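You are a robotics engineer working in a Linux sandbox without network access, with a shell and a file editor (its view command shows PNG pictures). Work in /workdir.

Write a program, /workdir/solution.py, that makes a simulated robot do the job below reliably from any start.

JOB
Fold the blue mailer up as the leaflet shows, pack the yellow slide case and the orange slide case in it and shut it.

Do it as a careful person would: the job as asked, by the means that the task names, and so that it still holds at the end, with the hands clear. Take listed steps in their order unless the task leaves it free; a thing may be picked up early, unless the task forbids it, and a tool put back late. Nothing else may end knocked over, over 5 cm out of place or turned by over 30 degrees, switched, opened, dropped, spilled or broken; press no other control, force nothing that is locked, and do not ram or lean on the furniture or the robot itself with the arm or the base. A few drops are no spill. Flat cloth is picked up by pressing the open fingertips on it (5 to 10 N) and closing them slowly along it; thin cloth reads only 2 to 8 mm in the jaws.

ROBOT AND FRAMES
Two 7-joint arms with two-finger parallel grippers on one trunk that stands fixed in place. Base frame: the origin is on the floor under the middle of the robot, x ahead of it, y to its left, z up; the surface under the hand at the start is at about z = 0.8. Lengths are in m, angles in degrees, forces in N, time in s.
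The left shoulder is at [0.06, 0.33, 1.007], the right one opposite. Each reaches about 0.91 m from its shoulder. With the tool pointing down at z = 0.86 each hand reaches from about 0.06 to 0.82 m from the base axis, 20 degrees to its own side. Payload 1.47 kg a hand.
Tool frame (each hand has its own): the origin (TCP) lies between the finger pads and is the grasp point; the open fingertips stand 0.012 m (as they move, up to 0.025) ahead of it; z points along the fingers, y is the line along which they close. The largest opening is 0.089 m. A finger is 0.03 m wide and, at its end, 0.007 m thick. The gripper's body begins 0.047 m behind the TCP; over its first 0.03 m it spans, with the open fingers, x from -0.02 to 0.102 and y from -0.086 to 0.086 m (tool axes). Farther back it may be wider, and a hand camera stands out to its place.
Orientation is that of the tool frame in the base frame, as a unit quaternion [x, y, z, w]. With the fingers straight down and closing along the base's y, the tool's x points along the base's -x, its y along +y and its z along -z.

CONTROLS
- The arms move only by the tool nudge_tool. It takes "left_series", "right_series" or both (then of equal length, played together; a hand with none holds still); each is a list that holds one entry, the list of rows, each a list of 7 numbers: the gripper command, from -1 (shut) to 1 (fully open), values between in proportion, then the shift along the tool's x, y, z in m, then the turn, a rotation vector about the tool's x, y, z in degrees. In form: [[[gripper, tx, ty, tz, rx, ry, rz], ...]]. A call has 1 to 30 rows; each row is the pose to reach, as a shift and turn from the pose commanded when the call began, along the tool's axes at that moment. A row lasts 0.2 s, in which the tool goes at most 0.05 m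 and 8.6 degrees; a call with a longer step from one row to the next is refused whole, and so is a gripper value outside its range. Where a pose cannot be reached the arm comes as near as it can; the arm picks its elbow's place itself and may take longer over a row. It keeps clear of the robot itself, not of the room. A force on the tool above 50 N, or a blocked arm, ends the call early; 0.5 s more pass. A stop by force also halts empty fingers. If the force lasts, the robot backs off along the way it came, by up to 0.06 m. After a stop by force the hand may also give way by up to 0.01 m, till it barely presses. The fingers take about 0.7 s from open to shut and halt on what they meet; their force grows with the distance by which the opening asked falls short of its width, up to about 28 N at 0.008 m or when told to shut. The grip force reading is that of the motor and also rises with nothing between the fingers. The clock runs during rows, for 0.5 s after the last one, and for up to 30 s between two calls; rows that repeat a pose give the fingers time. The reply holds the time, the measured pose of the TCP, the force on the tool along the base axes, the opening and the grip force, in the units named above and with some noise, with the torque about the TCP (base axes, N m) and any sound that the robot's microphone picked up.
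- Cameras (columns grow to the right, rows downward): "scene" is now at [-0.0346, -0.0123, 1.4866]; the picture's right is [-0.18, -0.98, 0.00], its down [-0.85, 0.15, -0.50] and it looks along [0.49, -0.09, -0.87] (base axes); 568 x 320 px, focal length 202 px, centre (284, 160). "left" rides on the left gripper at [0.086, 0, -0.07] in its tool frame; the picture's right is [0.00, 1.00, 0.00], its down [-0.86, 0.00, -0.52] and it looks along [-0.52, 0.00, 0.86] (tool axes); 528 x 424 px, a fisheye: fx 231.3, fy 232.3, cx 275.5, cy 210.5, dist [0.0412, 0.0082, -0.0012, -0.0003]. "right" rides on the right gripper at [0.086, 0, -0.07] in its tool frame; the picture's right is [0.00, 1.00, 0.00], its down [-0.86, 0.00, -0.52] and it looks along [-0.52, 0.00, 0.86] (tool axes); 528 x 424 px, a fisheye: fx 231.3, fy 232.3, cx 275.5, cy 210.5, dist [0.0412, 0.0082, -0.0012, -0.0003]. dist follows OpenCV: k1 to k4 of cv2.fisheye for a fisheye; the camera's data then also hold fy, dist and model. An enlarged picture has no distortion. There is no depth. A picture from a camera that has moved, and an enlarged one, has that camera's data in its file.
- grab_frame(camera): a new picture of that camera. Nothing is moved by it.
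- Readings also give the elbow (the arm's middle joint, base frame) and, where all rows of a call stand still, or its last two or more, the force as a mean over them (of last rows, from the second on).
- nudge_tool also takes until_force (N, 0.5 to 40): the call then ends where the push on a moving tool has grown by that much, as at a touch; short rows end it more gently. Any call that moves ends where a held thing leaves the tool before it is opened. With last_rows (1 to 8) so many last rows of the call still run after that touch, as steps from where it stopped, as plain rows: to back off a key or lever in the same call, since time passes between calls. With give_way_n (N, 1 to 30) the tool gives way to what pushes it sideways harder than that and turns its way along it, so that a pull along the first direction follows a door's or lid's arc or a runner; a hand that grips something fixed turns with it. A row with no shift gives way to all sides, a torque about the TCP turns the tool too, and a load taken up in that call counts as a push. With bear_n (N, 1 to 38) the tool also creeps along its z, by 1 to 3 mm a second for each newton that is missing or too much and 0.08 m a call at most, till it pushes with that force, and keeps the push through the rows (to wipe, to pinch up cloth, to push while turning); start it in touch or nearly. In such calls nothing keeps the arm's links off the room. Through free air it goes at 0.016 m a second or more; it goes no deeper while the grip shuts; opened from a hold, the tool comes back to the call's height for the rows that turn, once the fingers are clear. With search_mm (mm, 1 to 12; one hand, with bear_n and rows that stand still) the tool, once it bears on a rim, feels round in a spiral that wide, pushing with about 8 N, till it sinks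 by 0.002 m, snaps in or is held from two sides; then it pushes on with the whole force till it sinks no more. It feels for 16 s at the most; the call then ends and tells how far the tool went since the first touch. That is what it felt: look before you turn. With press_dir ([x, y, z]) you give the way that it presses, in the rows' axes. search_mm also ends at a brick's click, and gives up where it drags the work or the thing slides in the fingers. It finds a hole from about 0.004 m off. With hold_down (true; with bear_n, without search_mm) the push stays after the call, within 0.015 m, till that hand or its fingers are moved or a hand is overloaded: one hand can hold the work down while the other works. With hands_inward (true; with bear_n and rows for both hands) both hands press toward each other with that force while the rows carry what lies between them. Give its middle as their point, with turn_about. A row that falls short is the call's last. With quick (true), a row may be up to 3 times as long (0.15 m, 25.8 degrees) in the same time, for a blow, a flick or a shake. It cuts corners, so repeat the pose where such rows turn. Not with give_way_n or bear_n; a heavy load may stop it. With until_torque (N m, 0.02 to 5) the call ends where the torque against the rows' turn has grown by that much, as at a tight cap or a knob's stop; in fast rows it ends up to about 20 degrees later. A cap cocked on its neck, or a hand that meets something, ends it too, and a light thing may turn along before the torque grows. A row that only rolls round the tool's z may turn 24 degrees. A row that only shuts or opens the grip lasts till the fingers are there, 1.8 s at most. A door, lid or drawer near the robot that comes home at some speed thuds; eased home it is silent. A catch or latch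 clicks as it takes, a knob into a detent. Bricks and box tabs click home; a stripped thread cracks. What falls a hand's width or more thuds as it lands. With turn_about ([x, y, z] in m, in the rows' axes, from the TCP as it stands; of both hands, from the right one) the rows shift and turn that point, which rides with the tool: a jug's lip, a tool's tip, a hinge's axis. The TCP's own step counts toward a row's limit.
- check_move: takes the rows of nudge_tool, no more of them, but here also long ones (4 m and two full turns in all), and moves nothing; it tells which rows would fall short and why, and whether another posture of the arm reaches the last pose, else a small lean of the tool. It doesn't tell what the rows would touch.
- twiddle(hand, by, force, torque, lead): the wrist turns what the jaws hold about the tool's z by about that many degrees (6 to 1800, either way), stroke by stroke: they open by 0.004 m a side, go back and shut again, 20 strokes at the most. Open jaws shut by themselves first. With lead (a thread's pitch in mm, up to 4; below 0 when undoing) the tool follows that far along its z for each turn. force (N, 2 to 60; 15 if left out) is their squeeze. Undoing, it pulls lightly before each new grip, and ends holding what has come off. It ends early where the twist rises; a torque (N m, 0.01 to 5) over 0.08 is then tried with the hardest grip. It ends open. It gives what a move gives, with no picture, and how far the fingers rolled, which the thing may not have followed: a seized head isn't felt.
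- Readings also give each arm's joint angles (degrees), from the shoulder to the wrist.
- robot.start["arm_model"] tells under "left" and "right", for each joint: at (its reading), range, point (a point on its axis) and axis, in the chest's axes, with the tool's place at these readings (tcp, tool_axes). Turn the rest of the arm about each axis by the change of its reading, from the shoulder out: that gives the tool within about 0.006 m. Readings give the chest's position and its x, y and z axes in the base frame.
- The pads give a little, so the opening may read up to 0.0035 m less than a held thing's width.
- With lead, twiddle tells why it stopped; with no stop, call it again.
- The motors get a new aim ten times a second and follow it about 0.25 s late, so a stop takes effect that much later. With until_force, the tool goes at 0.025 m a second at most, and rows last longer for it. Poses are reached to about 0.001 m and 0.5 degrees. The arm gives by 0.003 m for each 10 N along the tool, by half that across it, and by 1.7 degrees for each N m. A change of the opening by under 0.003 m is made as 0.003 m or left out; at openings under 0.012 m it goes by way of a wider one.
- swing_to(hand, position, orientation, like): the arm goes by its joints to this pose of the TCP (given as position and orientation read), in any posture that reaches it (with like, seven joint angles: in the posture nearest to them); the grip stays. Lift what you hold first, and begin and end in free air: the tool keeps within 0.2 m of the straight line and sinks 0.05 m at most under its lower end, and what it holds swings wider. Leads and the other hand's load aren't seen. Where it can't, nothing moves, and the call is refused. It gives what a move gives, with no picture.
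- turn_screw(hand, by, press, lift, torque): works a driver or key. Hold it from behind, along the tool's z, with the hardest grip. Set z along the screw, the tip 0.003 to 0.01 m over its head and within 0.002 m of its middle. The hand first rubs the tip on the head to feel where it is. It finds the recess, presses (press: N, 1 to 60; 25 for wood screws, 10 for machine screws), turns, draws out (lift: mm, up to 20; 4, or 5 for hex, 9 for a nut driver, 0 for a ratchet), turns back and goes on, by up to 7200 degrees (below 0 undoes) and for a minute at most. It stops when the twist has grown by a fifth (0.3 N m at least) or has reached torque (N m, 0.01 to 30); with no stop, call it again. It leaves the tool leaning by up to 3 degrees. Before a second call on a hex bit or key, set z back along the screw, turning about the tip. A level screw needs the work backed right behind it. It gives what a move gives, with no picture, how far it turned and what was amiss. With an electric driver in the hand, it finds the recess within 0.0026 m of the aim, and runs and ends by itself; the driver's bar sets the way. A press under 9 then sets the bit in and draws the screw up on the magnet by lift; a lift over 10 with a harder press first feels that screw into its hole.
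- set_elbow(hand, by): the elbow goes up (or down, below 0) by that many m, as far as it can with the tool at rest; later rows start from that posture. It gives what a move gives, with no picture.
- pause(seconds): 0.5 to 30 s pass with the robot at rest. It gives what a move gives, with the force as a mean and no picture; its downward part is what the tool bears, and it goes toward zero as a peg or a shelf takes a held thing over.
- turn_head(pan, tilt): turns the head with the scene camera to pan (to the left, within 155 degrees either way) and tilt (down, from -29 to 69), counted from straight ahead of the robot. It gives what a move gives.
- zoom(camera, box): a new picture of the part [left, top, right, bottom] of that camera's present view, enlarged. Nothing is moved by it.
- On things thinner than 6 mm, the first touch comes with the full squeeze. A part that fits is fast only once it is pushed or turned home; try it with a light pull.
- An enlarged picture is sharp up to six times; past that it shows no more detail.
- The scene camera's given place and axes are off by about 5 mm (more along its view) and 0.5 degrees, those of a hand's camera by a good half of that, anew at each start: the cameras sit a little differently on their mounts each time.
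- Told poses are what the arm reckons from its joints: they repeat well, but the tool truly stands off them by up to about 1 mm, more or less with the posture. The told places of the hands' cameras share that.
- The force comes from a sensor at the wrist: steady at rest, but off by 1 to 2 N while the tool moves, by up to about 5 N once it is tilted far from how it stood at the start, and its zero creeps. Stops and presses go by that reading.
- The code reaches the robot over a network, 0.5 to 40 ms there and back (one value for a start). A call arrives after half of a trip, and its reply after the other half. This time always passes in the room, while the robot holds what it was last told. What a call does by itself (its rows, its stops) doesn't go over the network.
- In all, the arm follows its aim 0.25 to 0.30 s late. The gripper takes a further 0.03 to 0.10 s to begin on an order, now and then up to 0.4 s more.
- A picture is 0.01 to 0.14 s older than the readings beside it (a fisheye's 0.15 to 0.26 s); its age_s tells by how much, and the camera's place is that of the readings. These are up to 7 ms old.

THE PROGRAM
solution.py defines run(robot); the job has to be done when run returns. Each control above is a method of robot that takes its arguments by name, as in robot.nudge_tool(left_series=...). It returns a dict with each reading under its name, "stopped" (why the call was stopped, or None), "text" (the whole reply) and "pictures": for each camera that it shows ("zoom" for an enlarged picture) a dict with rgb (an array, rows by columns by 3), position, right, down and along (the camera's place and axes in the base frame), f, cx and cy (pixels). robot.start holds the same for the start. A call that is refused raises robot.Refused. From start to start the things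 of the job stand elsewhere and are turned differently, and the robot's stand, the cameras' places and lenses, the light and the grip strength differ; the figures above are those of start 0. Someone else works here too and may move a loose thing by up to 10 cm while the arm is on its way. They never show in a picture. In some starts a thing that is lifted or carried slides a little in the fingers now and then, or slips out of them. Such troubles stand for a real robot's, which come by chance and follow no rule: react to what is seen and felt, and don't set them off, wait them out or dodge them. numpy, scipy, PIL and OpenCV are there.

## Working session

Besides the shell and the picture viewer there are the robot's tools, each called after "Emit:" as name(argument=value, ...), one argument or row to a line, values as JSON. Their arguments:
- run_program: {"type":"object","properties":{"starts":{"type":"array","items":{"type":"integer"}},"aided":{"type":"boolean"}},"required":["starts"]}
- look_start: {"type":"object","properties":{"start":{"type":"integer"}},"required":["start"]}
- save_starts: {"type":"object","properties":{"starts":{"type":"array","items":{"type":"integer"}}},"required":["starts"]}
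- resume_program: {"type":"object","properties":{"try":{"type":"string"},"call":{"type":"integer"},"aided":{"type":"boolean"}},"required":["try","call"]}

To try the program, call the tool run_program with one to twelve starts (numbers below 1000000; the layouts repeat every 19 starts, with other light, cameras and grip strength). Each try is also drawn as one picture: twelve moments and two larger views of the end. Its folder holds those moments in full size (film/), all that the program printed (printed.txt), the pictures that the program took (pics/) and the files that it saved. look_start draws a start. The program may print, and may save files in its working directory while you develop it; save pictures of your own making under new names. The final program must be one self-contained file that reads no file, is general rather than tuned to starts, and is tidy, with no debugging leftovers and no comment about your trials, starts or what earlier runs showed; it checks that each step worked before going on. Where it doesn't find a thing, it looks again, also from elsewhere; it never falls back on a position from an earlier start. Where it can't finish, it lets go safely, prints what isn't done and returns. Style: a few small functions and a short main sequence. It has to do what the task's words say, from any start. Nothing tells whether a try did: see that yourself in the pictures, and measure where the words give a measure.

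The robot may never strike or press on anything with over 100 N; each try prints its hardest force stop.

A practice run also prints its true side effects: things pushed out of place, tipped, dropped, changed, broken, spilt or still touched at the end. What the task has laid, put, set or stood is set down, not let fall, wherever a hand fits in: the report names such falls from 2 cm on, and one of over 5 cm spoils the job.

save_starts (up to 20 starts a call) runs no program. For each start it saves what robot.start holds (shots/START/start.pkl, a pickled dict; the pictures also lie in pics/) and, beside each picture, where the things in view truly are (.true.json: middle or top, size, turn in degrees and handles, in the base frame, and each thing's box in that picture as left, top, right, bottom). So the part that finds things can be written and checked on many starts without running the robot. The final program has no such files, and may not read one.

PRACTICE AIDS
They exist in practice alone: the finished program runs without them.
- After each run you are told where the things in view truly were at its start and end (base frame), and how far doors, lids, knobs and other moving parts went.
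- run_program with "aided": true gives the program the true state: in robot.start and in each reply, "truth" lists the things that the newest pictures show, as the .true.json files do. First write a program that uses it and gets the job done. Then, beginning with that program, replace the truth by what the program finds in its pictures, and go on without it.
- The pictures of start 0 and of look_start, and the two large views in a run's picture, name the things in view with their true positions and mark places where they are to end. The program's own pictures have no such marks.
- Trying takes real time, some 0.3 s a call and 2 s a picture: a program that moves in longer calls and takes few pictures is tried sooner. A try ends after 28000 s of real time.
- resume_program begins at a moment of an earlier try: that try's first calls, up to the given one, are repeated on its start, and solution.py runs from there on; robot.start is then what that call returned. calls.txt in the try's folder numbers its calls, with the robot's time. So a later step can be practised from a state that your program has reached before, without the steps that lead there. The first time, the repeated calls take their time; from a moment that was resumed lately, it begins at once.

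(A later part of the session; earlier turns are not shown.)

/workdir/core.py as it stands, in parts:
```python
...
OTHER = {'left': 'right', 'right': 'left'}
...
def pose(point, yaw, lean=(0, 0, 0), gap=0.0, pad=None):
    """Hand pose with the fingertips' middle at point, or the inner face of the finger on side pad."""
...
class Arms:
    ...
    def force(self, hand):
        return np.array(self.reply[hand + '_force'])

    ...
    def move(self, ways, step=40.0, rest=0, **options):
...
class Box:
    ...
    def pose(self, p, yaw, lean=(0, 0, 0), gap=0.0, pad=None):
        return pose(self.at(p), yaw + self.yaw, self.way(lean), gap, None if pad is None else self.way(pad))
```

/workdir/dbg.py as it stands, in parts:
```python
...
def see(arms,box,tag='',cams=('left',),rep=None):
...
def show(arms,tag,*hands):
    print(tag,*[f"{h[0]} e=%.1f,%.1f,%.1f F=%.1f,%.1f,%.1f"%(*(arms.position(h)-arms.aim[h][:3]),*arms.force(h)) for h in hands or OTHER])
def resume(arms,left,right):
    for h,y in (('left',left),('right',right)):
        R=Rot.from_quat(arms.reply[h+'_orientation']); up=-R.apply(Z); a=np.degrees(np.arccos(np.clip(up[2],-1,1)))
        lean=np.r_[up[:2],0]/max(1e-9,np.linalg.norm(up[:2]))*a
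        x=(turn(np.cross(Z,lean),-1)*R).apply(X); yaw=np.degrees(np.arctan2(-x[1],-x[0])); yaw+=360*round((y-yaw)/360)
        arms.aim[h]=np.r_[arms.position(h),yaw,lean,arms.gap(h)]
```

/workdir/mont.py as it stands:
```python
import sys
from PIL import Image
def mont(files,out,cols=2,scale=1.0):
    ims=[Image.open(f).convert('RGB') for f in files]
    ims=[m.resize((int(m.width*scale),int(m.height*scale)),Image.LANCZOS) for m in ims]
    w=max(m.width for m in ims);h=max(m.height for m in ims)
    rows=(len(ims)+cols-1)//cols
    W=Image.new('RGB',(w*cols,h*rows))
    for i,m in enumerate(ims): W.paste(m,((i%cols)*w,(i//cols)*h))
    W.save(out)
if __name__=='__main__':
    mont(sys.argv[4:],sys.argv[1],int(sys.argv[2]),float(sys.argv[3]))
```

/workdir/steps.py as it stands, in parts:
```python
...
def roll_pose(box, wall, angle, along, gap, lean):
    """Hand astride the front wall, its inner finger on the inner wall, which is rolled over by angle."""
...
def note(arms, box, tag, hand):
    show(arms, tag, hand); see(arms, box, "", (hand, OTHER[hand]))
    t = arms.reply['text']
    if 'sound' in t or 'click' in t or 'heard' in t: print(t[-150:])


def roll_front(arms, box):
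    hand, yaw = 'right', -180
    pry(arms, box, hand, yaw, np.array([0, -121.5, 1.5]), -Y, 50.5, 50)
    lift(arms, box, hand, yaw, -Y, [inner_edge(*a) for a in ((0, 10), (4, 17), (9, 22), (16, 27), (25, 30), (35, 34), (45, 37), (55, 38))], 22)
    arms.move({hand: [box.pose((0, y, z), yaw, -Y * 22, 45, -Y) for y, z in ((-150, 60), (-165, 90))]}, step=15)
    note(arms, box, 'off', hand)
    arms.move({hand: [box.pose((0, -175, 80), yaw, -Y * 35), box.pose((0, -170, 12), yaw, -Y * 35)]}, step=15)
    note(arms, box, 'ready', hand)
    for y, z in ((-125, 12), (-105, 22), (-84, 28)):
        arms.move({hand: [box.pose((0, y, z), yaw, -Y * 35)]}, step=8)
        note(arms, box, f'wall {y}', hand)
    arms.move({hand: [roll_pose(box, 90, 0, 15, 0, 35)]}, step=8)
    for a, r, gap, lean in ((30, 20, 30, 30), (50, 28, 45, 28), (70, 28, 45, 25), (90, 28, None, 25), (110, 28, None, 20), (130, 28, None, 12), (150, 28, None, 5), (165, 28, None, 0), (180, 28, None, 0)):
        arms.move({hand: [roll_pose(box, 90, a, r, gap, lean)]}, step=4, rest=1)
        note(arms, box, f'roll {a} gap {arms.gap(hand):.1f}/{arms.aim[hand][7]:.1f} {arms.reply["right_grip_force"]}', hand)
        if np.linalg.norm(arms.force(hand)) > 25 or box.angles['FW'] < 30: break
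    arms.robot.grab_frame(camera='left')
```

```bash
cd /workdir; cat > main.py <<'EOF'
def run(robot):
    arms, box = Arms(robot), Box()
    arms.reply = robot.pause(seconds=0.5)
    resume(arms, 180, -180)
    see(arms, box, 'start', ('right', 'left'))
    h = 'right'
    arms.aim[h][:3] -= (0.9, 1.2, 4.2); arms.aim[h][7] = 9.5
    arms.move({'left': [box.pose((-45, 30, 50), 180, Y * 45)]}, step=10)
    robot.grab_frame(camera='left')
    robot.zoom(camera='left', box=[340, 130, 500, 290])
    robot.zoom(camera='right', box=[190, 90, 330, 230])
    arms.move({'left': [box.pose((-48, -40, 65), 180, Y * 50), box.pose((-48, -69, 58), 180, Y * 50)]}, step=10)
    for z in (53, 50, 47, 44, 41):
        arms.move({'left': [box.pose((-48, -69, z), 180, Y * 50)]}, step=3, rest=2)
        show(arms, f'z {z}'); see(arms, box, '', ('right',))
        print([k for k in arms.reply if not k.startswith(('left', 'right', 'chest', 'head', 't', 'pic', 'stop'))])
EOF
cat core.py dbg.py steps.py main.py > solution.py
```

```text
(no output)
```

Emit:
resume_program(
  try="runs/019_start0",
  call=129,
  aided=true,
)

```text
start 0: the program ran to its end; ended at 196 s after 18 calls; force stops 0; side effects: slide mailer front is still touched; slide mailer inner is still touched; picture: runs/021_start0/film.png
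truly, at the start (base frame, m): blue mailer middle [0.33, 0.018, 0.816], turned 0.0 degrees; yellow slide case middle [0.262, -0.24, 0.824], turned 0.0 degrees; blue mailer inside top [0.33, 0.02, 0.818], turned 0.0 degrees; orange slide case middle [0.396, -0.299, 0.823], turned 24.0 degrees; mailer leaflet middle [0.58, 0.045, 0.933], turned -90.0 degrees; blue mailer right side middle [0.429, 0.018, 0.816], turned to -0.0 degrees (shut 90.0, open 0.0); blue mailer right back ear middle [0.429, 0.117, 0.816], turned to 0.0 degrees (shut 90.0, open 0.0); blue mailer back wall middle [0.33, 0.118, 0.816], turned to -0.0 degrees (shut 90.0, open 0.0); packing board middle [0.33, 0.045, 0.807], turned -90.0 degrees; blue mailer right front ear middle [0.429, -0.083, 0.816], turned to -0.0 degrees (shut 90.0, open 0.0); blue mailer right lid wing middle [0.419, 0.215, 0.816], turned to 0.0 degrees (shut 90.0, open 0.0); blue mailer front wall middle [0.33, -0.081, 0.816], turned to -0.0 degrees (shut 90.0, open 0.0); blue mailer lid middle [0.33, 0.212, 0.816], turned to 0.0 degrees (shut 90.0, open 0.0); blue mailer left side middle [0.231, 0.018, 0.816], turned to -0.0 degrees (shut 90.0, open 0.0); blue mailer left back ear middle [0.231, 0.117, 0.816], turned to 0.0 degrees (shut 90.0, open 0.0); blue mailer inner wall middle [0.33, -0.132, 0.816], turned to 0.0 degrees (shut 90.0, open 0.0)
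truly, at the end (base frame, m): blue mailer middle [0.326, 0.015, 0.817], turned 0.0 degrees; yellow slide case middle [0.262, -0.24, 0.824], turned 0.0 degrees; blue mailer inside top [0.326, 0.017, 0.818], turned 0.0 degrees; orange slide case middle [0.396, -0.301, 0.822], turned 24.0 degrees; blue mailer wall top middle [0.326, -0.058, 0.864], turned to 50.7 degrees (shut 90.0, open 0.0); blue mailer inner wall middle [0.326, -0.053, 0.844], turned to 122.4 degrees (shut 90.0, open 0.0); blue mailer front wall middle [0.326, -0.061, 0.839], turned to 90.5 degrees (shut 90.0, open 0.0); blue mailer left front ear middle [0.278, -0.058, 0.84], turned to 89.9 degrees (shut 90.0, open 0.0); blue mailer right front ear middle [0.375, -0.058, 0.84], turned to 89.9 degrees (shut 90.0, open 0.0); blue mailer left side middle [0.249, 0.015, 0.839], turned to 87.8 degrees (shut 90.0, open 0.0); blue mailer right side middle [0.403, 0.016, 0.839], turned to 87.8 degrees (shut 90.0, open 0.0); packing board middle [0.33, 0.045, 0.807], turned -90.0 degrees; blue mailer left back ear middle [0.274, 0.09, 0.84], turned to 86.1 degrees (shut 90.0, open 0.0); blue mailer right back ear middle [0.378, 0.089, 0.84], turned to 89.9 degrees (shut 90.0, open 0.0); blue mailer back wall middle [0.325, 0.114, 0.817], turned to -0.2 degrees (shut 90.0, open 0.0); blue mailer left lid wing middle [0.236, 0.211, 0.817], turned to 0.0 degrees (shut 90.0, open 0.0)
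truly, parts that move: blue mailer right side turns from 90 (shut) to 0 (open) degrees: -0 at the start, -0 to 87.8 on the way, 87.8 at the end; blue mailer right back ear turns from 90 (shut) to 0 (open) degrees: 0 at the start, 0 to 90 on the way, 89.9 at the end; blue mailer back wall turns from 90 (shut) to 0 (open) degrees: -0 at the start, -0.7 to -0 on the way, -0.2 at the end; blue mailer right front ear turns from 90 (shut) to 0 (open) degrees: -0 at the start, -0 to 89.9 on the way, 89.9 at the end; blue mailer right lid wing turns from 90 (shut) to 0 (open) degrees: 0 at the start, 0 to 0 on the way, 0 at the end; blue mailer front wall turns from 90 (shut) to 0 (open) degrees: -0 at the start, -0 to 90.5 on the way, 90.5 at the end; blue mailer lid turns from 90 (shut) to 0 (open) degrees: 0 at the start, 0 to 0 on the way, 0 at the end; blue mailer left side turns from 90 (shut) to 0 (open) degrees: -0 at the start, -0 to 87.8 on the way, 87.8 at the end
   # start ([328.0, 17.0], 0)  RS=88 LS=88 RBe=90 LBe=90 RFe=90 FW=90 WT=54 IW=120
z 53 l e=-6.4,1.6,-14.9 F=-1.3,2.7,1.6 r e=0.3,0.1,0.4 F=0.5,-3.0,0.3
   #  ([326.0, 17.0], 0)  LBe=86 LFe=90 WT=57 IW=119
[]
z 50 l e=-6.2,2.1,-15.1 F=1.0,2.3,0.9 r e=0.1,0.2,0.4 F=-0.5,-2.8,0.4
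   #    
[]
z 47 l e=-6.3,1.8,-14.5 F=0.3,3.2,1.9 r e=0.2,0.1,0.4 F=-0.3,-3.3,0.3
   #    
[]
z 44 l e=-6.8,1.8,-14.6 F=0.3,3.2,2.1 r e=0.2,0.2,0.3 F=-0.3,-3.0,0.2
   #    
[]
STOP stopped in row 3 (right hand): the held thing left the tool; the commanded pose is now the measured one
z 41 l e=0.0,0.0,0.0 F=0.0,1.6,-0.4 r e=-0.0,-0.3,0.7 F=-0.2,-2.2,0.1
   #  ([326.0, 15.0], 0)  WT=51 IW=122
[]
```

```bash
cd /workdir && ls runs/021_start0/pics | grep png | tail -14; f=$(ls runs/021_start0/pics/*zoom*.png | tail -2); python mont.py /tmp/a.png 2 0.8 $f
```

```text
156_right.png
157_left.png
159_left.png
160_zoom.png
161_zoom.png
164_right.png
167_right.png
169_right.png
171_right.png
173_right.png
```

View /tmp/a.png

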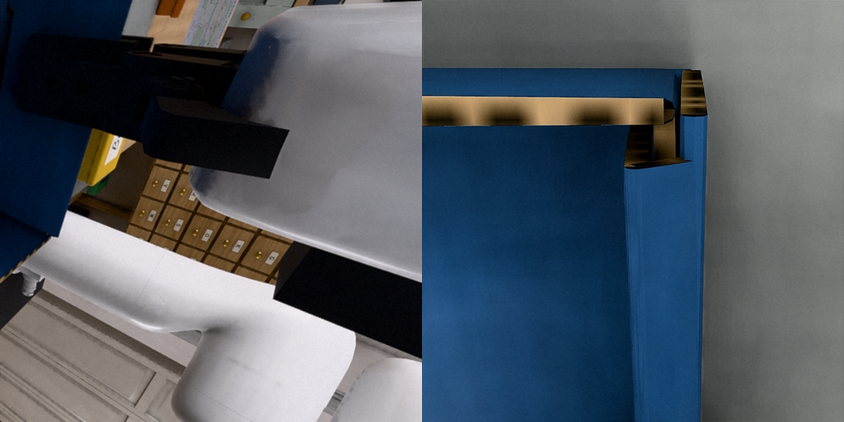

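```bash
cd /workdir && cat >> dbg.py <<'EOF'
_move=Arms.move
def _logged(self,*a,**k):
    ok=_move(self,*a,**k)
    with open('aims.txt','a') as f: f.write(repr((self.reply['t'],{h:self.aim[h].tolist() for h in OTHER}))+'\n')
    t=self.reply['text']
    for line in t.split('\n'):
        if line.split(':')[0] not in ('t','chest position','chest axes','head pan, tilt') and not line.startswith(('left_','right_','truth')): print('TEXT',line[:150])
    return ok
Arms.move=_logged
def restore(robot):
    arms,box=Arms(robot),Box()
    arms.aim={h:np.array(v) for h,v in AIMS.items()}
    see(arms,box,'resumed',('right','left'))
    return arms,box
EOF
cat > mk.py <<'EOF'
"""mk.py [try call]: builds solution.py from core/dbg/steps/main, with the aims of that moment."""
import sys,glob,os
src=''.join(open(f).read()+'\n\n' for f in ('core.py','dbg.py','steps.py','main.py'))
if len(sys.argv)>2:
    d=glob.glob(f'runs/{int(sys.argv[1]):03d}_*')[0]
    t=[float(l.split()[1]) for l in open(d+'/calls.txt') if l.split()[0]==sys.argv[2]][0]
    A=[eval(l) for l in open(d+'/aims.txt')]
    a=[x for x in A if x[0]<=t+0.11][-1]; print(d,t,a[0])
    src+=f'AIMS={a[1]!r}\n'
open('solution.py','w').write(src)
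EOF
cat > main.py <<'EOF'
def run(robot):
    arms, box = Arms(robot), Box()
    arms.reply = robot.pause(seconds=0.5)
    resume(arms, 180, -180)
    see(arms, box, 'start', ('right', 'left'))
    h = 'right'
    arms.aim[h][:3] -= (0.9, 1.2, 4.2); arms.aim[h][7] = 9.5
    arms.aim['left'][:3] += (-6.4, 3.1, -14.3)
    arms.move({'left': [box.pose((0, 40, 20), 180, Y * 35), box.pose((-45, 30, 50), 180, Y * 45)]}, step=10)
    arms.move({'left': [box.pose((-48, -40, 65), 180, Y * 50), box.pose((-48, -71, 60), 180, Y * 50)]}, step=10)
    for z in (55, 52, 49, 46, 43):
        arms.move({'left': [box.pose((-48, -71, z), 180, Y * 50)]}, step=3, rest=2)
        show(arms, f'z {z}'); see(arms, box, '', ('right',))
    robot.grab_frame(camera='left')
    arms.move({'left': [box.pose((-48, -40, 65), 180, Y * 50)]}, step=10)
    p = arms.aim[h].copy(); p[7] = 30
    arms.move({h: [p]}, rest=3); see(arms, box, 'open', ('right',))
EOF
python mk.py
```

```text
(no output)
```

Emit:
resume_program(
  try="runs/019_start0",
  call=129,
  aided=true,
)

```text
start 0: the program ran to its end; ended at 201 s after 19 calls; force stops 0; side effects: slide mailer front is still touched; slide mailer inner is still touched; picture: runs/022_start0/film.png
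truly, at the start (base frame, m): blue mailer middle [0.33, 0.018, 0.816], turned 0.0 degrees; yellow slide case middle [0.262, -0.24, 0.824], turned 0.0 degrees; blue mailer inside top [0.33, 0.02, 0.818], turned 0.0 degrees; orange slide case middle [0.396, -0.299, 0.823], turned 24.0 degrees; mailer leaflet middle [0.58, 0.045, 0.933], turned -90.0 degrees; blue mailer right side middle [0.429, 0.018, 0.816], turned to -0.0 degrees (shut 90.0, open 0.0); blue mailer right back ear middle [0.429, 0.117, 0.816], turned to 0.0 degrees (shut 90.0, open 0.0); blue mailer back wall middle [0.33, 0.118, 0.816], turned to -0.0 degrees (shut 90.0, open 0.0); packing board middle [0.33, 0.045, 0.807], turned -90.0 degrees; blue mailer right front ear middle [0.429, -0.083, 0.816], turned to -0.0 degrees (shut 90.0, open 0.0); blue mailer right lid wing middle [0.419, 0.215, 0.816], turned to 0.0 degrees (shut 90.0, open 0.0); blue mailer front wall middle [0.33, -0.081, 0.816], turned to -0.0 degrees (shut 90.0, open 0.0); blue mailer lid middle [0.33, 0.212, 0.816], turned to 0.0 degrees (shut 90.0, open 0.0); blue mailer left side middle [0.231, 0.018, 0.816], turned to -0.0 degrees (shut 90.0, open 0.0); blue mailer left back ear middle [0.231, 0.117, 0.816], turned to 0.0 degrees (shut 90.0, open 0.0); blue mailer inner wall middle [0.33, -0.132, 0.816], turned to 0.0 degrees (shut 90.0, open 0.0)
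truly, at the end (base frame, m): blue mailer middle [0.327, 0.01, 0.816], turned 0.0 degrees; yellow slide case middle [0.262, -0.24, 0.824], turned 0.0 degrees; blue mailer inside top [0.327, 0.011, 0.818], turned 0.0 degrees; orange slide case middle [0.396, -0.301, 0.822], turned 24.0 degrees; blue mailer inner wall middle [0.326, -0.052, 0.849], turned to 102.7 degrees (shut 90.0, open 0.0); blue mailer wall top middle [0.326, -0.067, 0.864], turned to 43.7 degrees (shut 90.0, open 0.0); blue mailer front wall middle [0.326, -0.068, 0.839], turned to 87.0 degrees (shut 90.0, open 0.0); blue mailer right front ear middle [0.375, -0.064, 0.84], turned to 89.3 degrees (shut 90.0, open 0.0); blue mailer left side middle [0.249, 0.01, 0.839], turned to 87.8 degrees (shut 90.0, open 0.0); blue mailer right side middle [0.404, 0.009, 0.839], turned to 87.9 degrees (shut 90.0, open 0.0); blue mailer left back ear middle [0.275, 0.083, 0.84], turned to 89.7 degrees (shut 90.0, open 0.0); packing board middle [0.33, 0.045, 0.807], turned -90.0 degrees; blue mailer right back ear middle [0.379, 0.083, 0.84], turned to 89.8 degrees (shut 90.0, open 0.0); blue mailer back wall middle [0.327, 0.109, 0.816], turned to -0.0 degrees (shut 90.0, open 0.0); blue mailer lid middle [0.327, 0.203, 0.816], turned to 0.0 degrees (shut 90.0, open 0.0); blue mailer left lid wing middle [0.238, 0.206, 0.816], turned to 0.0 degrees (shut 90.0, open 0.0)
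truly, parts that move: blue mailer right side turns from 90 (shut) to 0 (open) degrees: -0 at the start, -0 to 87.9 on the way, 87.9 at the end; blue mailer right back ear turns from 90 (shut) to 0 (open) degrees: 0 at the start, 0 to 90 on the way, 89.8 at the end; blue mailer back wall turns from 90 (shut) to 0 (open) degrees: -0 at the start, -0.3 to 0.5 on the way, -0 at the end; blue mailer right front ear turns from 90 (shut) to 0 (open) degrees: -0 at the start, -0 to 90 on the way, 89.3 at the end; blue mailer right lid wing turns from 90 (shut) to 0 (open) degrees: 0 at the start, 0 to 0 on the way, 0 at the end; blue mailer front wall turns from 90 (shut) to 0 (open) degrees: -0 at the start, -0 to 90.5 on the way, 87 at the end; blue mailer lid turns from 90 (shut) to 0 (open) degrees: 0 at the start, 0 to 0.4 on the way, 0 at the end; blue mailer left side turns from 90 (shut) to 0 (open) degrees: -0 at the start, -0 to 87.9 on the way, 87.8 at the end
   # start ([328.0, 17.0], 0)  RS=88 LS=88 RBe=90 LBe=90 RFe=90 FW=90 WT=54 IW=120
TEXT left joints allow a turn about the tool's z of: [150.0, -200.0]
TEXT left joints allow a turn about the tool's z of: [140.0, -200.0]
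TEXT left joints allow a turn about the tool's z of: [140.0, -210.0]
z 55 l e=0.6,2.3,0.1 F=-3.5,11.1,4.1 r e=-0.2,-5.0,-4.0 F=3.6,-11.5,-0.2
   #  ([327.0, 11.0], 0)  WT=51 IW=122
TEXT left joints allow a turn about the tool's z of: [140.0, -210.0]
z 52 l e=2.6,4.4,2.3 F=-4.4,16.9,9.1 r e=-0.3,-6.6,-4.7 F=3.8,-15.3,-0.2
   #    WT=56 IW=120
TEXT left joints allow a turn about the tool's z of: [140.0, -210.0]
z 49 l e=1.7,3.6,3.0 F=-4.6,15.0,11.1 r e=-0.5,-6.7,-5.7 F=4.5,-14.8,-1.0
   #  ([327.0, 10.0], 0)  WT=58
TEXT left joints allow a turn about the tool's z of: [140.0, -210.0]
z 46 l e=2.0,3.7,3.9 F=-5.4,15.9,12.4 r e=-0.3,-7.5,-7.4 F=5.2,-15.5,-4.0
   #  ([327.0, 9.0], 0)  
TEXT left joints allow a turn about the tool's z of: [130.0, -210.0]
z 43 l e=1.0,3.0,4.7 F=-6.4,15.8,13.6 r e=-0.4,-7.9,-7.9 F=6.0,-14.9,-5.4
   #  ([326.0, 9.0], 0)  IW=120
TEXT left joints allow a turn about the tool's z of: [140.0, -200.0]
TEXT right joints allow a turn about the tool's z of: [130.0, -220.0]
   # open ([327.0, 10.0], 0)  FW=87 WT=44 IW=103
```

```bash
cd /workdir
sed -i "s/and not line.startswith(('left_','right_','truth'))/and not line.startswith(('left','right','truth'))/" dbg.py
python - <<'EOF'
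s=open('steps.py').read()
a=s.index("    note(arms, box, 'off'")
s=s[:a]+'''    arms.move({hand: [box.pose((0, -175, 80), yaw, -Y * 35), box.pose((0, -170, 12), yaw, -Y * 35)]}, step=15)
    arms.move({hand: [box.pose((0, y, z), yaw, -Y * 35) for y, z in ((-125, 14), (-105, 28), (-85, 38), (-83, 60))]}, step=8)
    note(arms, box, 'wall', hand)
    for y, z, lean in ((-75, 66, 25), (-66, 64, 12), (-66, 57, 0), (-69, 51, 0), (-69, 46, 0), (-69, 42, 0)):
        arms.move({hand: [box.pose((0, y, z), yaw, -Y * lean)]}, step=4)
        note(arms, box, f'top {y} {z}', hand)
    arms.robot.pause(seconds=5)
    arms.move({hand: [box.pose((0, -66, 56), yaw)]}, step=4)
    for a, r, gap, lean in ((65, 20, 0, 25), (65, 28, 45, 25), (90, 28, None, 25), (110, 28, None, 20), (130, 28, None, 12), (150, 28, None, 5), (165, 28, None, 0), (180, 28, None, 0), (187, 28, None, 0)):
        arms.move({hand: [roll_pose(box, 90, a, r, gap, lean)]}, step=4, rest=1)
        note(arms, box, f'roll {a} gap {arms.gap(hand):.1f}/{arms.aim[hand][7]:.1f} {arms.reply["right_grip_force"]}', hand)
        if np.linalg.norm(arms.force(hand)) > 30 or box.angles['FW'] < 30: break
    arms.robot.zoom(camera='left', box=[350, 150, 500, 320])
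'''
open('steps.py','w').write(s)
open('main.py','w').write('''def run(robot):
    arms, box = Arms(robot), Box()
    resume(arms, 180, -270)
    arms.aim['left'][:3] += (-6.4, 3.1, -14.3)
    see(arms, box, 'start', ('right', 'left'))
    roll_front(arms, box)
''')
EOF
python mk.py
```

```text
(no output)
```

Emit:
resume_program(
  try="runs/014_start0",
  call=76,
  aided=true,
)

```text
start 0: the program ran to its end; ended at 197 s after 65 calls; force stops 0; side effects: slide mailer is still touched; slide mailer front is still touched; slide mailer inner is still touched; picture: runs/023_start0/film.png
truly, at the start (base frame, m): blue mailer middle [0.33, 0.018, 0.816], turned 0.0 degrees; yellow slide case middle [0.262, -0.24, 0.824], turned 0.0 degrees; blue mailer inside top [0.33, 0.02, 0.818], turned 0.0 degrees; orange slide case middle [0.396, -0.299, 0.823], turned 24.0 degrees; mailer leaflet middle [0.58, 0.045, 0.933], turned -90.0 degrees; blue mailer right side middle [0.429, 0.018, 0.816], turned to -0.0 degrees (shut 90.0, open 0.0); blue mailer right back ear middle [0.429, 0.117, 0.816], turned to 0.0 degrees (shut 90.0, open 0.0); blue mailer back wall middle [0.33, 0.118, 0.816], turned to -0.0 degrees (shut 90.0, open 0.0); packing board middle [0.33, 0.045, 0.807], turned -90.0 degrees; blue mailer right front ear middle [0.429, -0.083, 0.816], turned to -0.0 degrees (shut 90.0, open 0.0); blue mailer right lid wing middle [0.419, 0.215, 0.816], turned to 0.0 degrees (shut 90.0, open 0.0); blue mailer front wall middle [0.33, -0.081, 0.816], turned to -0.0 degrees (shut 90.0, open 0.0); blue mailer lid middle [0.33, 0.212, 0.816], turned to 0.0 degrees (shut 90.0, open 0.0); blue mailer left side middle [0.231, 0.018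, 0.816], turned to -0.0 degrees (shut 90.0, open 0.0); blue mailer left back ear middle [0.231, 0.117, 0.816], turned to 0.0 degrees (shut 90.0, open 0.0); blue mailer inner wall middle [0.33, -0.132, 0.816], turned to 0.0 degrees (shut 90.0, open 0.0)
truly, at the end (base frame, m): blue mailer middle [0.328, 0.008, 0.816], turned 0.0 degrees; yellow slide case middle [0.262, -0.24, 0.824], turned 0.0 degrees; blue mailer inside top [0.328, 0.01, 0.818], turned 0.0 degrees; orange slide case middle [0.396, -0.301, 0.822], turned 24.0 degrees; blue mailer wall top middle [0.328, -0.064, 0.861], turned to 91.5 degrees (shut 90.0, open 0.0); blue mailer inner wall middle [0.328, -0.053, 0.841], turned to 66.4 degrees (shut 90.0, open 0.0); blue mailer front wall middle [0.328, -0.068, 0.839], turned to 90.5 degrees (shut 90.0, open 0.0); blue mailer back wall middle [0.328, 0.108, 0.816], turned to 0.0 degrees (shut 90.0, open 0.0); packing board middle [0.33, 0.045, 0.807], turned -90.0 degrees; blue mailer right back ear middle [0.38, 0.082, 0.839], turned to 90.0 degrees (shut 90.0, open 0.0); blue mailer left back ear middle [0.277, 0.082, 0.839], turned to 89.8 degrees (shut 90.0, open 0.0); blue mailer right front ear middle [0.376, -0.065, 0.839], turned to 90.0 degrees (shut 90.0, open 0.0); blue mailer right side middle [0.405, 0.008, 0.839], turned to 89.6 degrees (shut 90.0, open 0.0); blue mailer left side middle [0.252, 0.008, 0.839], turned to 89.5 degrees (shut 90.0, open 0.0); blue mailer lid middle [0.328, 0.202, 0.816], turned to -0.0 degrees (shut 90.0, open 0.0); blue mailer right lid wing middle [0.418, 0.205, 0.816], turned to 0.0 degrees (shut 90.0, open 0.0)
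truly, parts that move: blue mailer right side turns from 90 (shut) to 0 (open) degrees: -0 at the start, -0 to 90.2 on the way, 89.6 at the end; blue mailer right back ear turns from 90 (shut) to 0 (open) degrees: 0 at the start, 0 to 90.1 on the way, 90 at the end; blue mailer back wall turns from 90 (shut) to 0 (open) degrees: -0 at the start, -0 to -0 on the way, 0 at the end; blue mailer right front ear turns from 90 (shut) to 0 (open) degrees: -0 at the start, -0 to 114.4 on the way, 90 at the end; blue mailer right lid wing turns from 90 (shut) to 0 (open) degrees: 0 at the start, 0 to 0 on the way, 0 at the end; blue mailer front wall turns from 90 (shut) to 0 (open) degrees: -0 at the start, -0 to 93.2 on the way, 90.5 at the end; blue mailer lid turns from 90 (shut) to 0 (open) degrees: 0 at the start, 0 to 0 on the way, -0 at the end; blue mailer left side turns from 90 (shut) to 0 (open) degrees: -0 at the start, -0 to 90.3 on the way, 89.5 at the end
   # start ([328.0, 16.0], 0)  RS=82 LS=81 RBe=90 LBe=90 RFe=89 LFe=90
pried 9.5 r e=-0.7,-4.6,1.3 F=-1.7,-12.3,7.0
   #  ([328.0, 17.0], 0)  WT=16 IW=31
   # set   WT=2 IW=11
lifted r e=0.5,-0.6,0.3 F=1.0,-1.5,0.7
   #    FW=62 WT=11 IW=23
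wall r e=0.0,-0.4,0.2 F=-0.1,-0.5,-1.9
   #    FW=85 WT=4 IW=12
top -75 66 r e=0.6,-0.7,-0.3 F=-0.1,-1.0,0.0
   #    RFe=90 FW=90 WT=6 IW=15
top -66 64 r e=0.5,-1.9,0.2 F=0.8,-4.1,0.3
   #    RFe=114 LFe=112 FW=93 WT=13 IW=22
top -66 57 r e=1.0,0.7,4.6 F=-1.8,-2.2,8.0
   #    WT=21 IW=28
top -69 51 r e=1.9,2.3,6.6 F=-1.0,-0.4,10.1
   #    RFe=109 LFe=108 WT=29
top -69 46 r e=2.1,3.3,8.0 F=-0.8,1.1,10.2
   #    RFe=97 LFe=97 FW=91 WT=47
top -69 42 r e=2.0,3.6,8.4 F=-0.9,1.3,13.0
   #    RS=85 LS=85 LFe=96 FW=89 WT=67 IW=24
roll 65 gap 0.0/0.0 20.4 r e=0.4,-0.1,0.1 F=0.2,-0.9,-0.4
   #    RS=86 LS=86 RFe=89 LFe=90 FW=87 WT=50 IW=15
roll 65 gap 45.1/45.0 0.2 r e=0.4,0.5,0.6 F=-0.3,-0.1,0.4
   #    FW=84 WT=55 IW=16
roll 90 gap 37.1/37.6 0.8 r e=1.0,0.4,1.2 F=-0.3,-0.1,2.2
   #    RFe=93 LFe=93 FW=90 WT=64 IW=20
roll 110 gap 34.7/35.8 1.1 r e=1.0,0.7,2.1 F=1.4,-0.9,2.2
   #    RS=87 LS=87 RFe=96 LFe=96 FW=91 WT=76 IW=24
STOP stopped in row 3 (right hand): the held thing left the tool; the commanded pose is now the measured one
TEXT stopped in row 3 (right hand): the held thing left the tool; the commanded pose is now the measured one
roll 130 gap 30.8/33.1 2.0 r e=0.0,0.0,0.0 F=0.1,-0.4,0.9
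   #    RS=90 LS=90 RFe=92 LFe=93 WT=93 IW=23
STOP stopped in row 3 (right hand): the held thing left the tool; the commanded pose is now the measured one
TEXT stopped in row 3 (right hand): the held thing left the tool; the commanded pose is now the measured one
roll 150 gap 22.0/28.2 3.3 r e=0.0,0.0,0.0 F=0.4,0.1,0.5
   #    RFe=91 LFe=92 WT=98 IW=46
roll 165 gap 20.3/16.6 10.4 r e=1.4,2.2,5.9 F=-1.5,3.2,8.5
   #  ([328.0, 16.0], 0)  IW=58
roll 180 gap 19.6/9.5 27.5 r e=1.7,3.5,8.3 F=0.1,4.2,12.5
   #  ([328.0, 13.0], 0)  WT=93 IW=64
roll 187 gap 19.2/6.1 28.5 r e=1.9,3.5,9.0 F=0.2,4.8,9.8
   #  ([328.0, 8.0], 0)  WT=92 IW=66
```

```bash
cd /workdir; f=$(ls runs/023_start0/pics/*zoom*.png | tail -1); python -c "
from PIL import Image; import numpy as np
a=np.array(Image.open('$f').convert('RGB')).astype(float)/255
Image.fromarray((255*a**0.5).astype('uint8')).save('/tmp/a.png')"; cat runs/023_start0/calls.txt | grep -v grab | tail -32 | tr '\n' ';'
```

```text
71 134.0 s nudge_tool;72 138.5 s nudge_tool;74 143.0 s pause;75 145.1 s nudge_tool;79 148.9 s nudge_tool;80 150.8 s nudge_tool;81 151.8 s nudge_tool;82 153.7 s nudge_tool;84 156.0 s nudge_tool;86 160.5 s nudge_tool;87 161.7 s nudge_tool;89 163.8 s nudge_tool;90 165.9 s nudge_tool;91 169.6 s nudge_tool;94 171.1 s nudge_tool;97 172.6 s nudge_tool;100 173.7 s nudge_tool;103 174.7 s nudge_tool;106 175.7 s nudge_tool;109 176.4 s nudge_tool;112 181.9 s pause;113 183.3 s nudge_tool;114 185.4 s nudge_tool;117 186.9 s nudge_tool;120 188.5 s nudge_tool;123 189.6 s nudge_tool;126 191.2 s nudge_tool;129 193.1 s nudge_tool;132 194.2 s nudge_tool;135 195.9 s nudge_tool;138 197.1 s nudge_tool;141 197.1 s zoom;
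```

View /tmp/a.png

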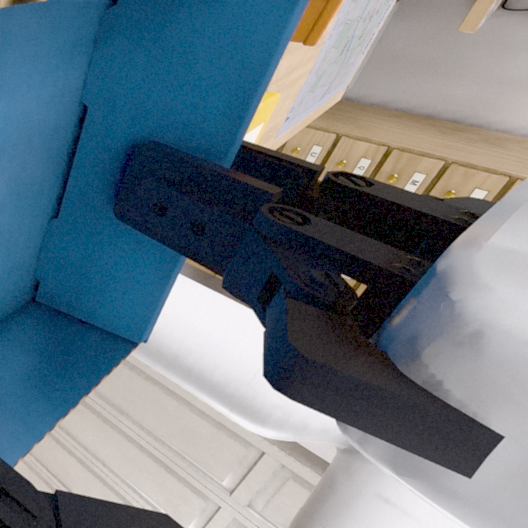

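```bash
cd /workdir && cat > main.py <<'EOF'
def run(robot):
    arms, box = Arms(robot), Box()
    arms.reply = robot.pause(seconds=0.5)
    resume(arms, 180, -180)
    see(arms, box, 'start', ('right', 'left'))
    h = 'right'
    arms.aim[h][:3] -= (0.9, 1.2, 4.2); arms.aim[h][7] = 9.5
    arms.aim['left'][:3] += (-6.4, 3.1, -14.3)
    robot.zoom(camera='left', box=[330, 150, 430, 320])
    arms.move({h: [box.pose((0, -73.2, 22), -180, gap=14), box.pose((48, -73.2, 22), -180, gap=14), box.pose((48, -73.2, 22), -180, gap=10)]}, step=6, rest=3)
    note(arms, box, f'slid {arms.gap(h)}', h)
    robot.zoom(camera='left', box=[330, 150, 430, 320])
    lean = Y * 30 - X * 15
    arms.move({'left': [box.pose((0, 40, 20), 180, Y * 35), box.pose((-30, 30, 80), 180, lean), box.pose((-55, 0, 80), 270, lean)]}, step=15)
    arms.move({'left': [box.pose((-55, -73, 62), 270, lean)]}, step=10)
    for z in (56, 52, 48, 44, 40):
        arms.move({'left': [box.pose((-55, -73, z), 270, lean)]}, step=3, rest=2)
        show(arms, f'z {z}'); see(arms, box, '', ('right',))
    robot.grab_frame(camera='left')
    arms.move({'left': [box.pose((-55, -60, 75), 270, lean)]}, step=10)
    see(arms, box, 'off', ('right',))
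    p = arms.aim[h].copy(); p[7] = 30
    arms.move({h: [p]}, rest=3); see(arms, box, 'open', ('right',))
EOF
python mk.py
```

```text
(no output)
```

Emit:
resume_program(
  try="runs/019_start0",
  call=129,
  aided=true,
)

```text
start 0: the program ran to its end; ended at 206 s after 25 calls; force stops 0; side effects: slide mailer inner is still touched; picture: runs/024_start0/film.png
truly, at the start (base frame, m): blue mailer middle [0.33, 0.018, 0.816], turned 0.0 degrees; yellow slide case middle [0.262, -0.24, 0.824], turned 0.0 degrees; blue mailer inside top [0.33, 0.02, 0.818], turned 0.0 degrees; orange slide case middle [0.396, -0.299, 0.823], turned 24.0 degrees; mailer leaflet middle [0.58, 0.045, 0.933], turned -90.0 degrees; blue mailer right side middle [0.429, 0.018, 0.816], turned to -0.0 degrees (shut 90.0, open 0.0); blue mailer right back ear middle [0.429, 0.117, 0.816], turned to 0.0 degrees (shut 90.0, open 0.0); blue mailer back wall middle [0.33, 0.118, 0.816], turned to -0.0 degrees (shut 90.0, open 0.0); packing board middle [0.33, 0.045, 0.807], turned -90.0 degrees; blue mailer right front ear middle [0.429, -0.083, 0.816], turned to -0.0 degrees (shut 90.0, open 0.0); blue mailer right lid wing middle [0.419, 0.215, 0.816], turned to 0.0 degrees (shut 90.0, open 0.0); blue mailer front wall middle [0.33, -0.081, 0.816], turned to -0.0 degrees (shut 90.0, open 0.0); blue mailer lid middle [0.33, 0.212, 0.816], turned to 0.0 degrees (shut 90.0, open 0.0); blue mailer left side middle [0.231, 0.018, 0.816], turned to -0.0 degrees (shut 90.0, open 0.0); blue mailer left back ear middle [0.231, 0.117, 0.816], turned to 0.0 degrees (shut 90.0, open 0.0); blue mailer inner wall middle [0.33, -0.132, 0.816], turned to 0.0 degrees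 (shut 90.0, open 0.0)
truly, at the end (base frame, m): blue mailer middle [0.332, 0.015, 0.816], turned 0.0 degrees; yellow slide case middle [0.262, -0.24, 0.824], turned 0.0 degrees; blue mailer inside top [0.332, 0.017, 0.818], turned 0.0 degrees; orange slide case middle [0.396, -0.301, 0.822], turned 24.0 degrees; blue mailer right front ear middle [0.38, -0.059, 0.84], turned to 89.4 degrees (shut 90.0, open 0.0); blue mailer wall top middle [0.331, -0.061, 0.864], turned to 51.7 degrees (shut 90.0, open 0.0); blue mailer inner wall middle [0.332, -0.046, 0.847], turned to 98.4 degrees (shut 90.0, open 0.0); blue mailer front wall middle [0.331, -0.063, 0.839], turned to 87.1 degrees (shut 90.0, open 0.0); blue mailer left front ear middle [0.283, -0.058, 0.84], turned to 89.3 degrees (shut 90.0, open 0.0); blue mailer right side middle [0.409, 0.015, 0.839], turned to 88.3 degrees (shut 90.0, open 0.0); blue mailer left side middle [0.255, 0.016, 0.839], turned to 88.2 degrees (shut 90.0, open 0.0); packing board middle [0.33, 0.045, 0.807], turned -90.0 degrees; blue mailer left back ear middle [0.28, 0.089, 0.84], turned to 89.8 degrees (shut 90.0, open 0.0); blue mailer right back ear middle [0.384, 0.088, 0.84], turned to 90.0 degrees (shut 90.0, open 0.0); blue mailer back wall middle [0.332, 0.114, 0.816], turned to -0.0 degrees (shut 90.0, open 0.0); mailer leaflet middle [0.58, 0.045, 0.933], turned -90.0 degrees
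truly, parts that move: blue mailer right side turns from 90 (shut) to 0 (open) degrees: -0 at the start, -0 to 88.3 on the way, 88.3 at the end; blue mailer right back ear turns from 90 (shut) to 0 (open) degrees: 0 at the start, 0 to 90 on the way, 90 at the end; blue mailer back wall turns from 90 (shut) to 0 (open) degrees: -0 at the start, -1.2 to -0 on the way, -0 at the end; blue mailer right front ear turns from 90 (shut) to 0 (open) degrees: -0 at the start, -0 to 89.9 on the way, 89.4 at the end; blue mailer right lid wing turns from 90 (shut) to 0 (open) degrees: 0 at the start, 0 to 0 on the way, 0 at the end; blue mailer front wall turns from 90 (shut) to 0 (open) degrees: -0 at the start, -0 to 90.5 on the way, 87.1 at the end; blue mailer lid turns from 90 (shut) to 0 (open) degrees: 0 at the start, 0 to 0 on the way, -0 at the end; blue mailer left side turns from 90 (shut) to 0 (open) degrees: -0 at the start, -0 to 88.3 on the way, 88.2 at the end
   # start ([328.0, 17.0], 0)  RS=88 LS=88 RBe=90 LBe=90 RFe=90 FW=90 WT=54 IW=120
slid 11.9 r e=-2.0,1.5,-0.5 F=-2.0,2.0,-0.2
   #    LFe=90 WT=50 IW=123
z 56 l e=0.3,-2.6,-0.9 F=-0.2,0.1,0.0 r e=-0.2,0.1,-0.4 F=0.4,-0.1,0.0
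   #  ([331.0, 16.0], 0)  WT=52 IW=122
z 52 l e=-0.7,-2.6,1.3 F=-3.4,1.9,5.7 r e=0.1,-0.1,-0.7 F=2.1,-1.1,-0.1
   #    
z 48 l e=-0.6,-3.2,4.9 F=-6.2,4.0,13.8 r e=0.5,-0.4,-0.5 F=2.8,-2.0,-0.2
   #   tilt1 WT=54 IW=121
z 44 l e=-0.5,-3.4,7.8 F=-6.4,5.8,20.5 r e=0.6,-0.9,-0.4 F=3.7,-2.7,-0.3
   #   tilt1 WT=66 IW=110 BW=-1
z 40 l e=-0.7,-3.6,11.3 F=-8.6,8.1,28.1 r e=0.0,-1.6,-0.7 F=3.7,-3.9,-0.2
   #   tilt2 WT=71 IW=107
   # off ([331.0, 17.0], 0)  WT=66 IW=110 BW=-0
   # open ([332.0, 15.0], 0)  FW=87 WT=52 IW=98
```

```bash
cd /workdir && grep -v grab runs/024_start0/calls.txt | tail -16 | tr '\n' ';'; cat > main.py <<'EOF'
def run(robot):
    arms, box = restore(robot)
    h = 'right'
    lean = Y * 30 - X * 15
    p = arms.aim[h].copy(); p[7] = 6
    arms.move({h: [p]}, rest=3); note(arms, box, f'pinch {arms.gap(h)}', h)
    for z in (52, 49, 46, 43, 40):
        arms.move({'left': [box.pose((-55, -71, z), 270, lean)]}, step=3, rest=2)
        show(arms, f'z {z}'); see(arms, box, '', ('right',))
    robot.grab_frame(camera='left')
    arms.move({'left': [box.pose((-55, -60, 75), 270, lean)]}, step=10)
    see(arms, box, 'off', ('right',))
    p = arms.aim[h].copy(); p[7] = 30
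    arms.move({h: [p]}, rest=3); see(arms, box, 'open', ('right',))
EOF
f=$(ls runs/024_start0/pics/*zoom*.png | tail -2); python mont.py /tmp/a.png 2 1 $f;  python -c "
from PIL import Image; import numpy as np
a=np.array(Image.open('/tmp/a.png').convert('RGB')).astype(float)/255
Image.fromarray((255*a**0.5).astype('uint8')).save('/tmp/a.png')"
```

```text
123 181.0 s nudge_tool;126 182.5 s nudge_tool;129 184.2 s nudge_tool;130 185.2 s pause;133 185.2 s zoom;134 188.9 s nudge_tool;137 188.9 s zoom;138 193.3 s nudge_tool;139 195.4 s nudge_tool;140 196.8 s nudge_tool;142 198.1 s nudge_tool;144 199.4 s nudge_tool;146 201.3 s nudge_tool;148 202.7 s nudge_tool;151 204.0 s nudge_tool;153 205.6 s nudge_tool;
```

View /tmp/a.png

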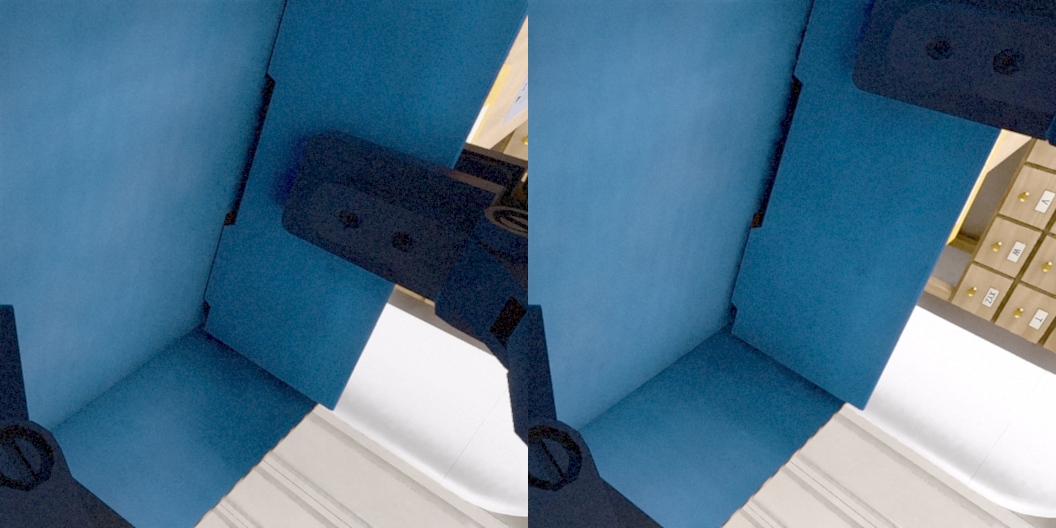

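```bash
cd /workdir && python mk.py 24 140
```

```text
runs/024_start0 196.8 196.8
```

Emit:
resume_program(
  try="runs/024_start0",
  call=140,
  aided=true,
)

```text
start 0: the program ran to its end; ended at 207 s after 20 calls; force stops 0; side effects: slide mailer inner is still touched; picture: runs/025_start0/film.png
truly, at the start (base frame, m): blue mailer middle [0.33, 0.018, 0.816], turned 0.0 degrees; yellow slide case middle [0.262, -0.24, 0.824], turned 0.0 degrees; blue mailer inside top [0.33, 0.02, 0.818], turned 0.0 degrees; orange slide case middle [0.396, -0.299, 0.823], turned 24.0 degrees; mailer leaflet middle [0.58, 0.045, 0.933], turned -90.0 degrees; blue mailer right side middle [0.429, 0.018, 0.816], turned to -0.0 degrees (shut 90.0, open 0.0); blue mailer right back ear middle [0.429, 0.117, 0.816], turned to 0.0 degrees (shut 90.0, open 0.0); blue mailer back wall middle [0.33, 0.118, 0.816], turned to -0.0 degrees (shut 90.0, open 0.0); packing board middle [0.33, 0.045, 0.807], turned -90.0 degrees; blue mailer right front ear middle [0.429, -0.083, 0.816], turned to -0.0 degrees (shut 90.0, open 0.0); blue mailer right lid wing middle [0.419, 0.215, 0.816], turned to 0.0 degrees (shut 90.0, open 0.0); blue mailer front wall middle [0.33, -0.081, 0.816], turned to -0.0 degrees (shut 90.0, open 0.0); blue mailer lid middle [0.33, 0.212, 0.816], turned to 0.0 degrees (shut 90.0, open 0.0); blue mailer left side middle [0.231, 0.018, 0.816], turned to -0.0 degrees (shut 90.0, open 0.0); blue mailer left back ear middle [0.231, 0.117, 0.816], turned to 0.0 degrees (shut 90.0, open 0.0); blue mailer inner wall middle [0.33, -0.132, 0.816], turned to 0.0 degrees (shut 90.0, open 0.0)
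truly, at the end (base frame, m): blue mailer middle [0.331, 0.015, 0.816], turned 0.0 degrees; yellow slide case middle [0.262, -0.24, 0.824], turned 0.0 degrees; blue mailer inside top [0.331, 0.017, 0.818], turned 0.0 degrees; orange slide case middle [0.396, -0.301, 0.822], turned 24.0 degrees; blue mailer right front ear middle [0.38, -0.059, 0.84], turned to 89.4 degrees (shut 90.0, open 0.0); blue mailer wall top middle [0.331, -0.061, 0.864], turned to 48.3 degrees (shut 90.0, open 0.0); blue mailer inner wall middle [0.331, -0.047, 0.847], turned to 102.5 degrees (shut 90.0, open 0.0); blue mailer front wall middle [0.331, -0.063, 0.839], turned to 87.4 degrees (shut 90.0, open 0.0); blue mailer left front ear middle [0.282, -0.058, 0.84], turned to 89.3 degrees (shut 90.0, open 0.0); blue mailer right side middle [0.409, 0.015, 0.839], turned to 88.1 degrees (shut 90.0, open 0.0); blue mailer left side middle [0.254, 0.015, 0.839], turned to 88.0 degrees (shut 90.0, open 0.0); packing board middle [0.33, 0.045, 0.807], turned -90.0 degrees; blue mailer left back ear middle [0.28, 0.089, 0.84], turned to 89.8 degrees (shut 90.0, open 0.0); blue mailer right back ear middle [0.384, 0.088, 0.84], turned to 90.0 degrees (shut 90.0, open 0.0); blue mailer back wall middle [0.332, 0.114, 0.816], turned to -0.0 degrees (shut 90.0, open 0.0); mailer leaflet middle [0.58, 0.045, 0.933], turned -90.0 degrees
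truly, parts that move: blue mailer right side turns from 90 (shut) to 0 (open) degrees: -0 at the start, -0 to 88.2 on the way, 88.1 at the end; blue mailer right back ear turns from 90 (shut) to 0 (open) degrees: 0 at the start, 0 to 90 on the way, 90 at the end; blue mailer back wall turns from 90 (shut) to 0 (open) degrees: -0 at the start, -0.9 to 0.1 on the way, -0 at the end; blue mailer right front ear turns from 90 (shut) to 0 (open) degrees: -0 at the start, -0 to 90 on the way, 89.4 at the end; blue mailer right lid wing turns from 90 (shut) to 0 (open) degrees: 0 at the start, 0 to 0 on the way, 0 at the end; blue mailer front wall turns from 90 (shut) to 0 (open) degrees: -0 at the start, -0 to 90.6 on the way, 87.4 at the end; blue mailer lid turns from 90 (shut) to 0 (open) degrees: 0 at the start, 0 to 0 on the way, 0 at the end; blue mailer left side turns from 90 (shut) to 0 (open) degrees: -0 at the start, -0 to 88.1 on the way, 88 at the end
   # resumed ([331.0, 16.0], 0)  RS=88 LS=88 RBe=90 LBe=90 RFe=90 LFe=90 FW=90 WT=52 IW=122
pinch 10.1 r e=-0.2,-0.1,-0.4 F=0.4,-0.2,0.0
   #  ([331.0, 17.0], 0) tilt1 WT=55
z 52 l e=0.1,-2.2,0.2 F=-1.1,0.2,3.6 r e=-0.1,-0.3,-0.6 F=0.9,-0.5,-0.1
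   #   tilt1 WT=57
z 49 l e=0.3,-2.3,2.7 F=-3.0,1.7,8.5 r e=0.0,-0.3,-0.7 F=1.6,-1.2,-0.1
   #   tilt1 WT=59 IW=120
z 46 l e=0.4,-2.7,5.6 F=-5.1,3.4,15.2 r e=0.1,-0.5,-0.7 F=2.5,-1.4,0.0
   #   tilt1 
z 43 l e=0.5,-3.3,8.4 F=-5.5,5.5,22.2 r e=0.1,-0.7,-0.7 F=2.7,-2.3,0.1
   #   tilt1 WT=61 IW=118
z 40 l e=0.6,-3.6,11.2 F=-6.7,6.2,26.6 r e=0.2,-0.8,-0.7 F=3.1,-2.7,0.0
   #   tilt1 WT=62 IW=117
   # off   
   # open ([331.0, 15.0], 0)  FW=87 WT=48 IW=102
```

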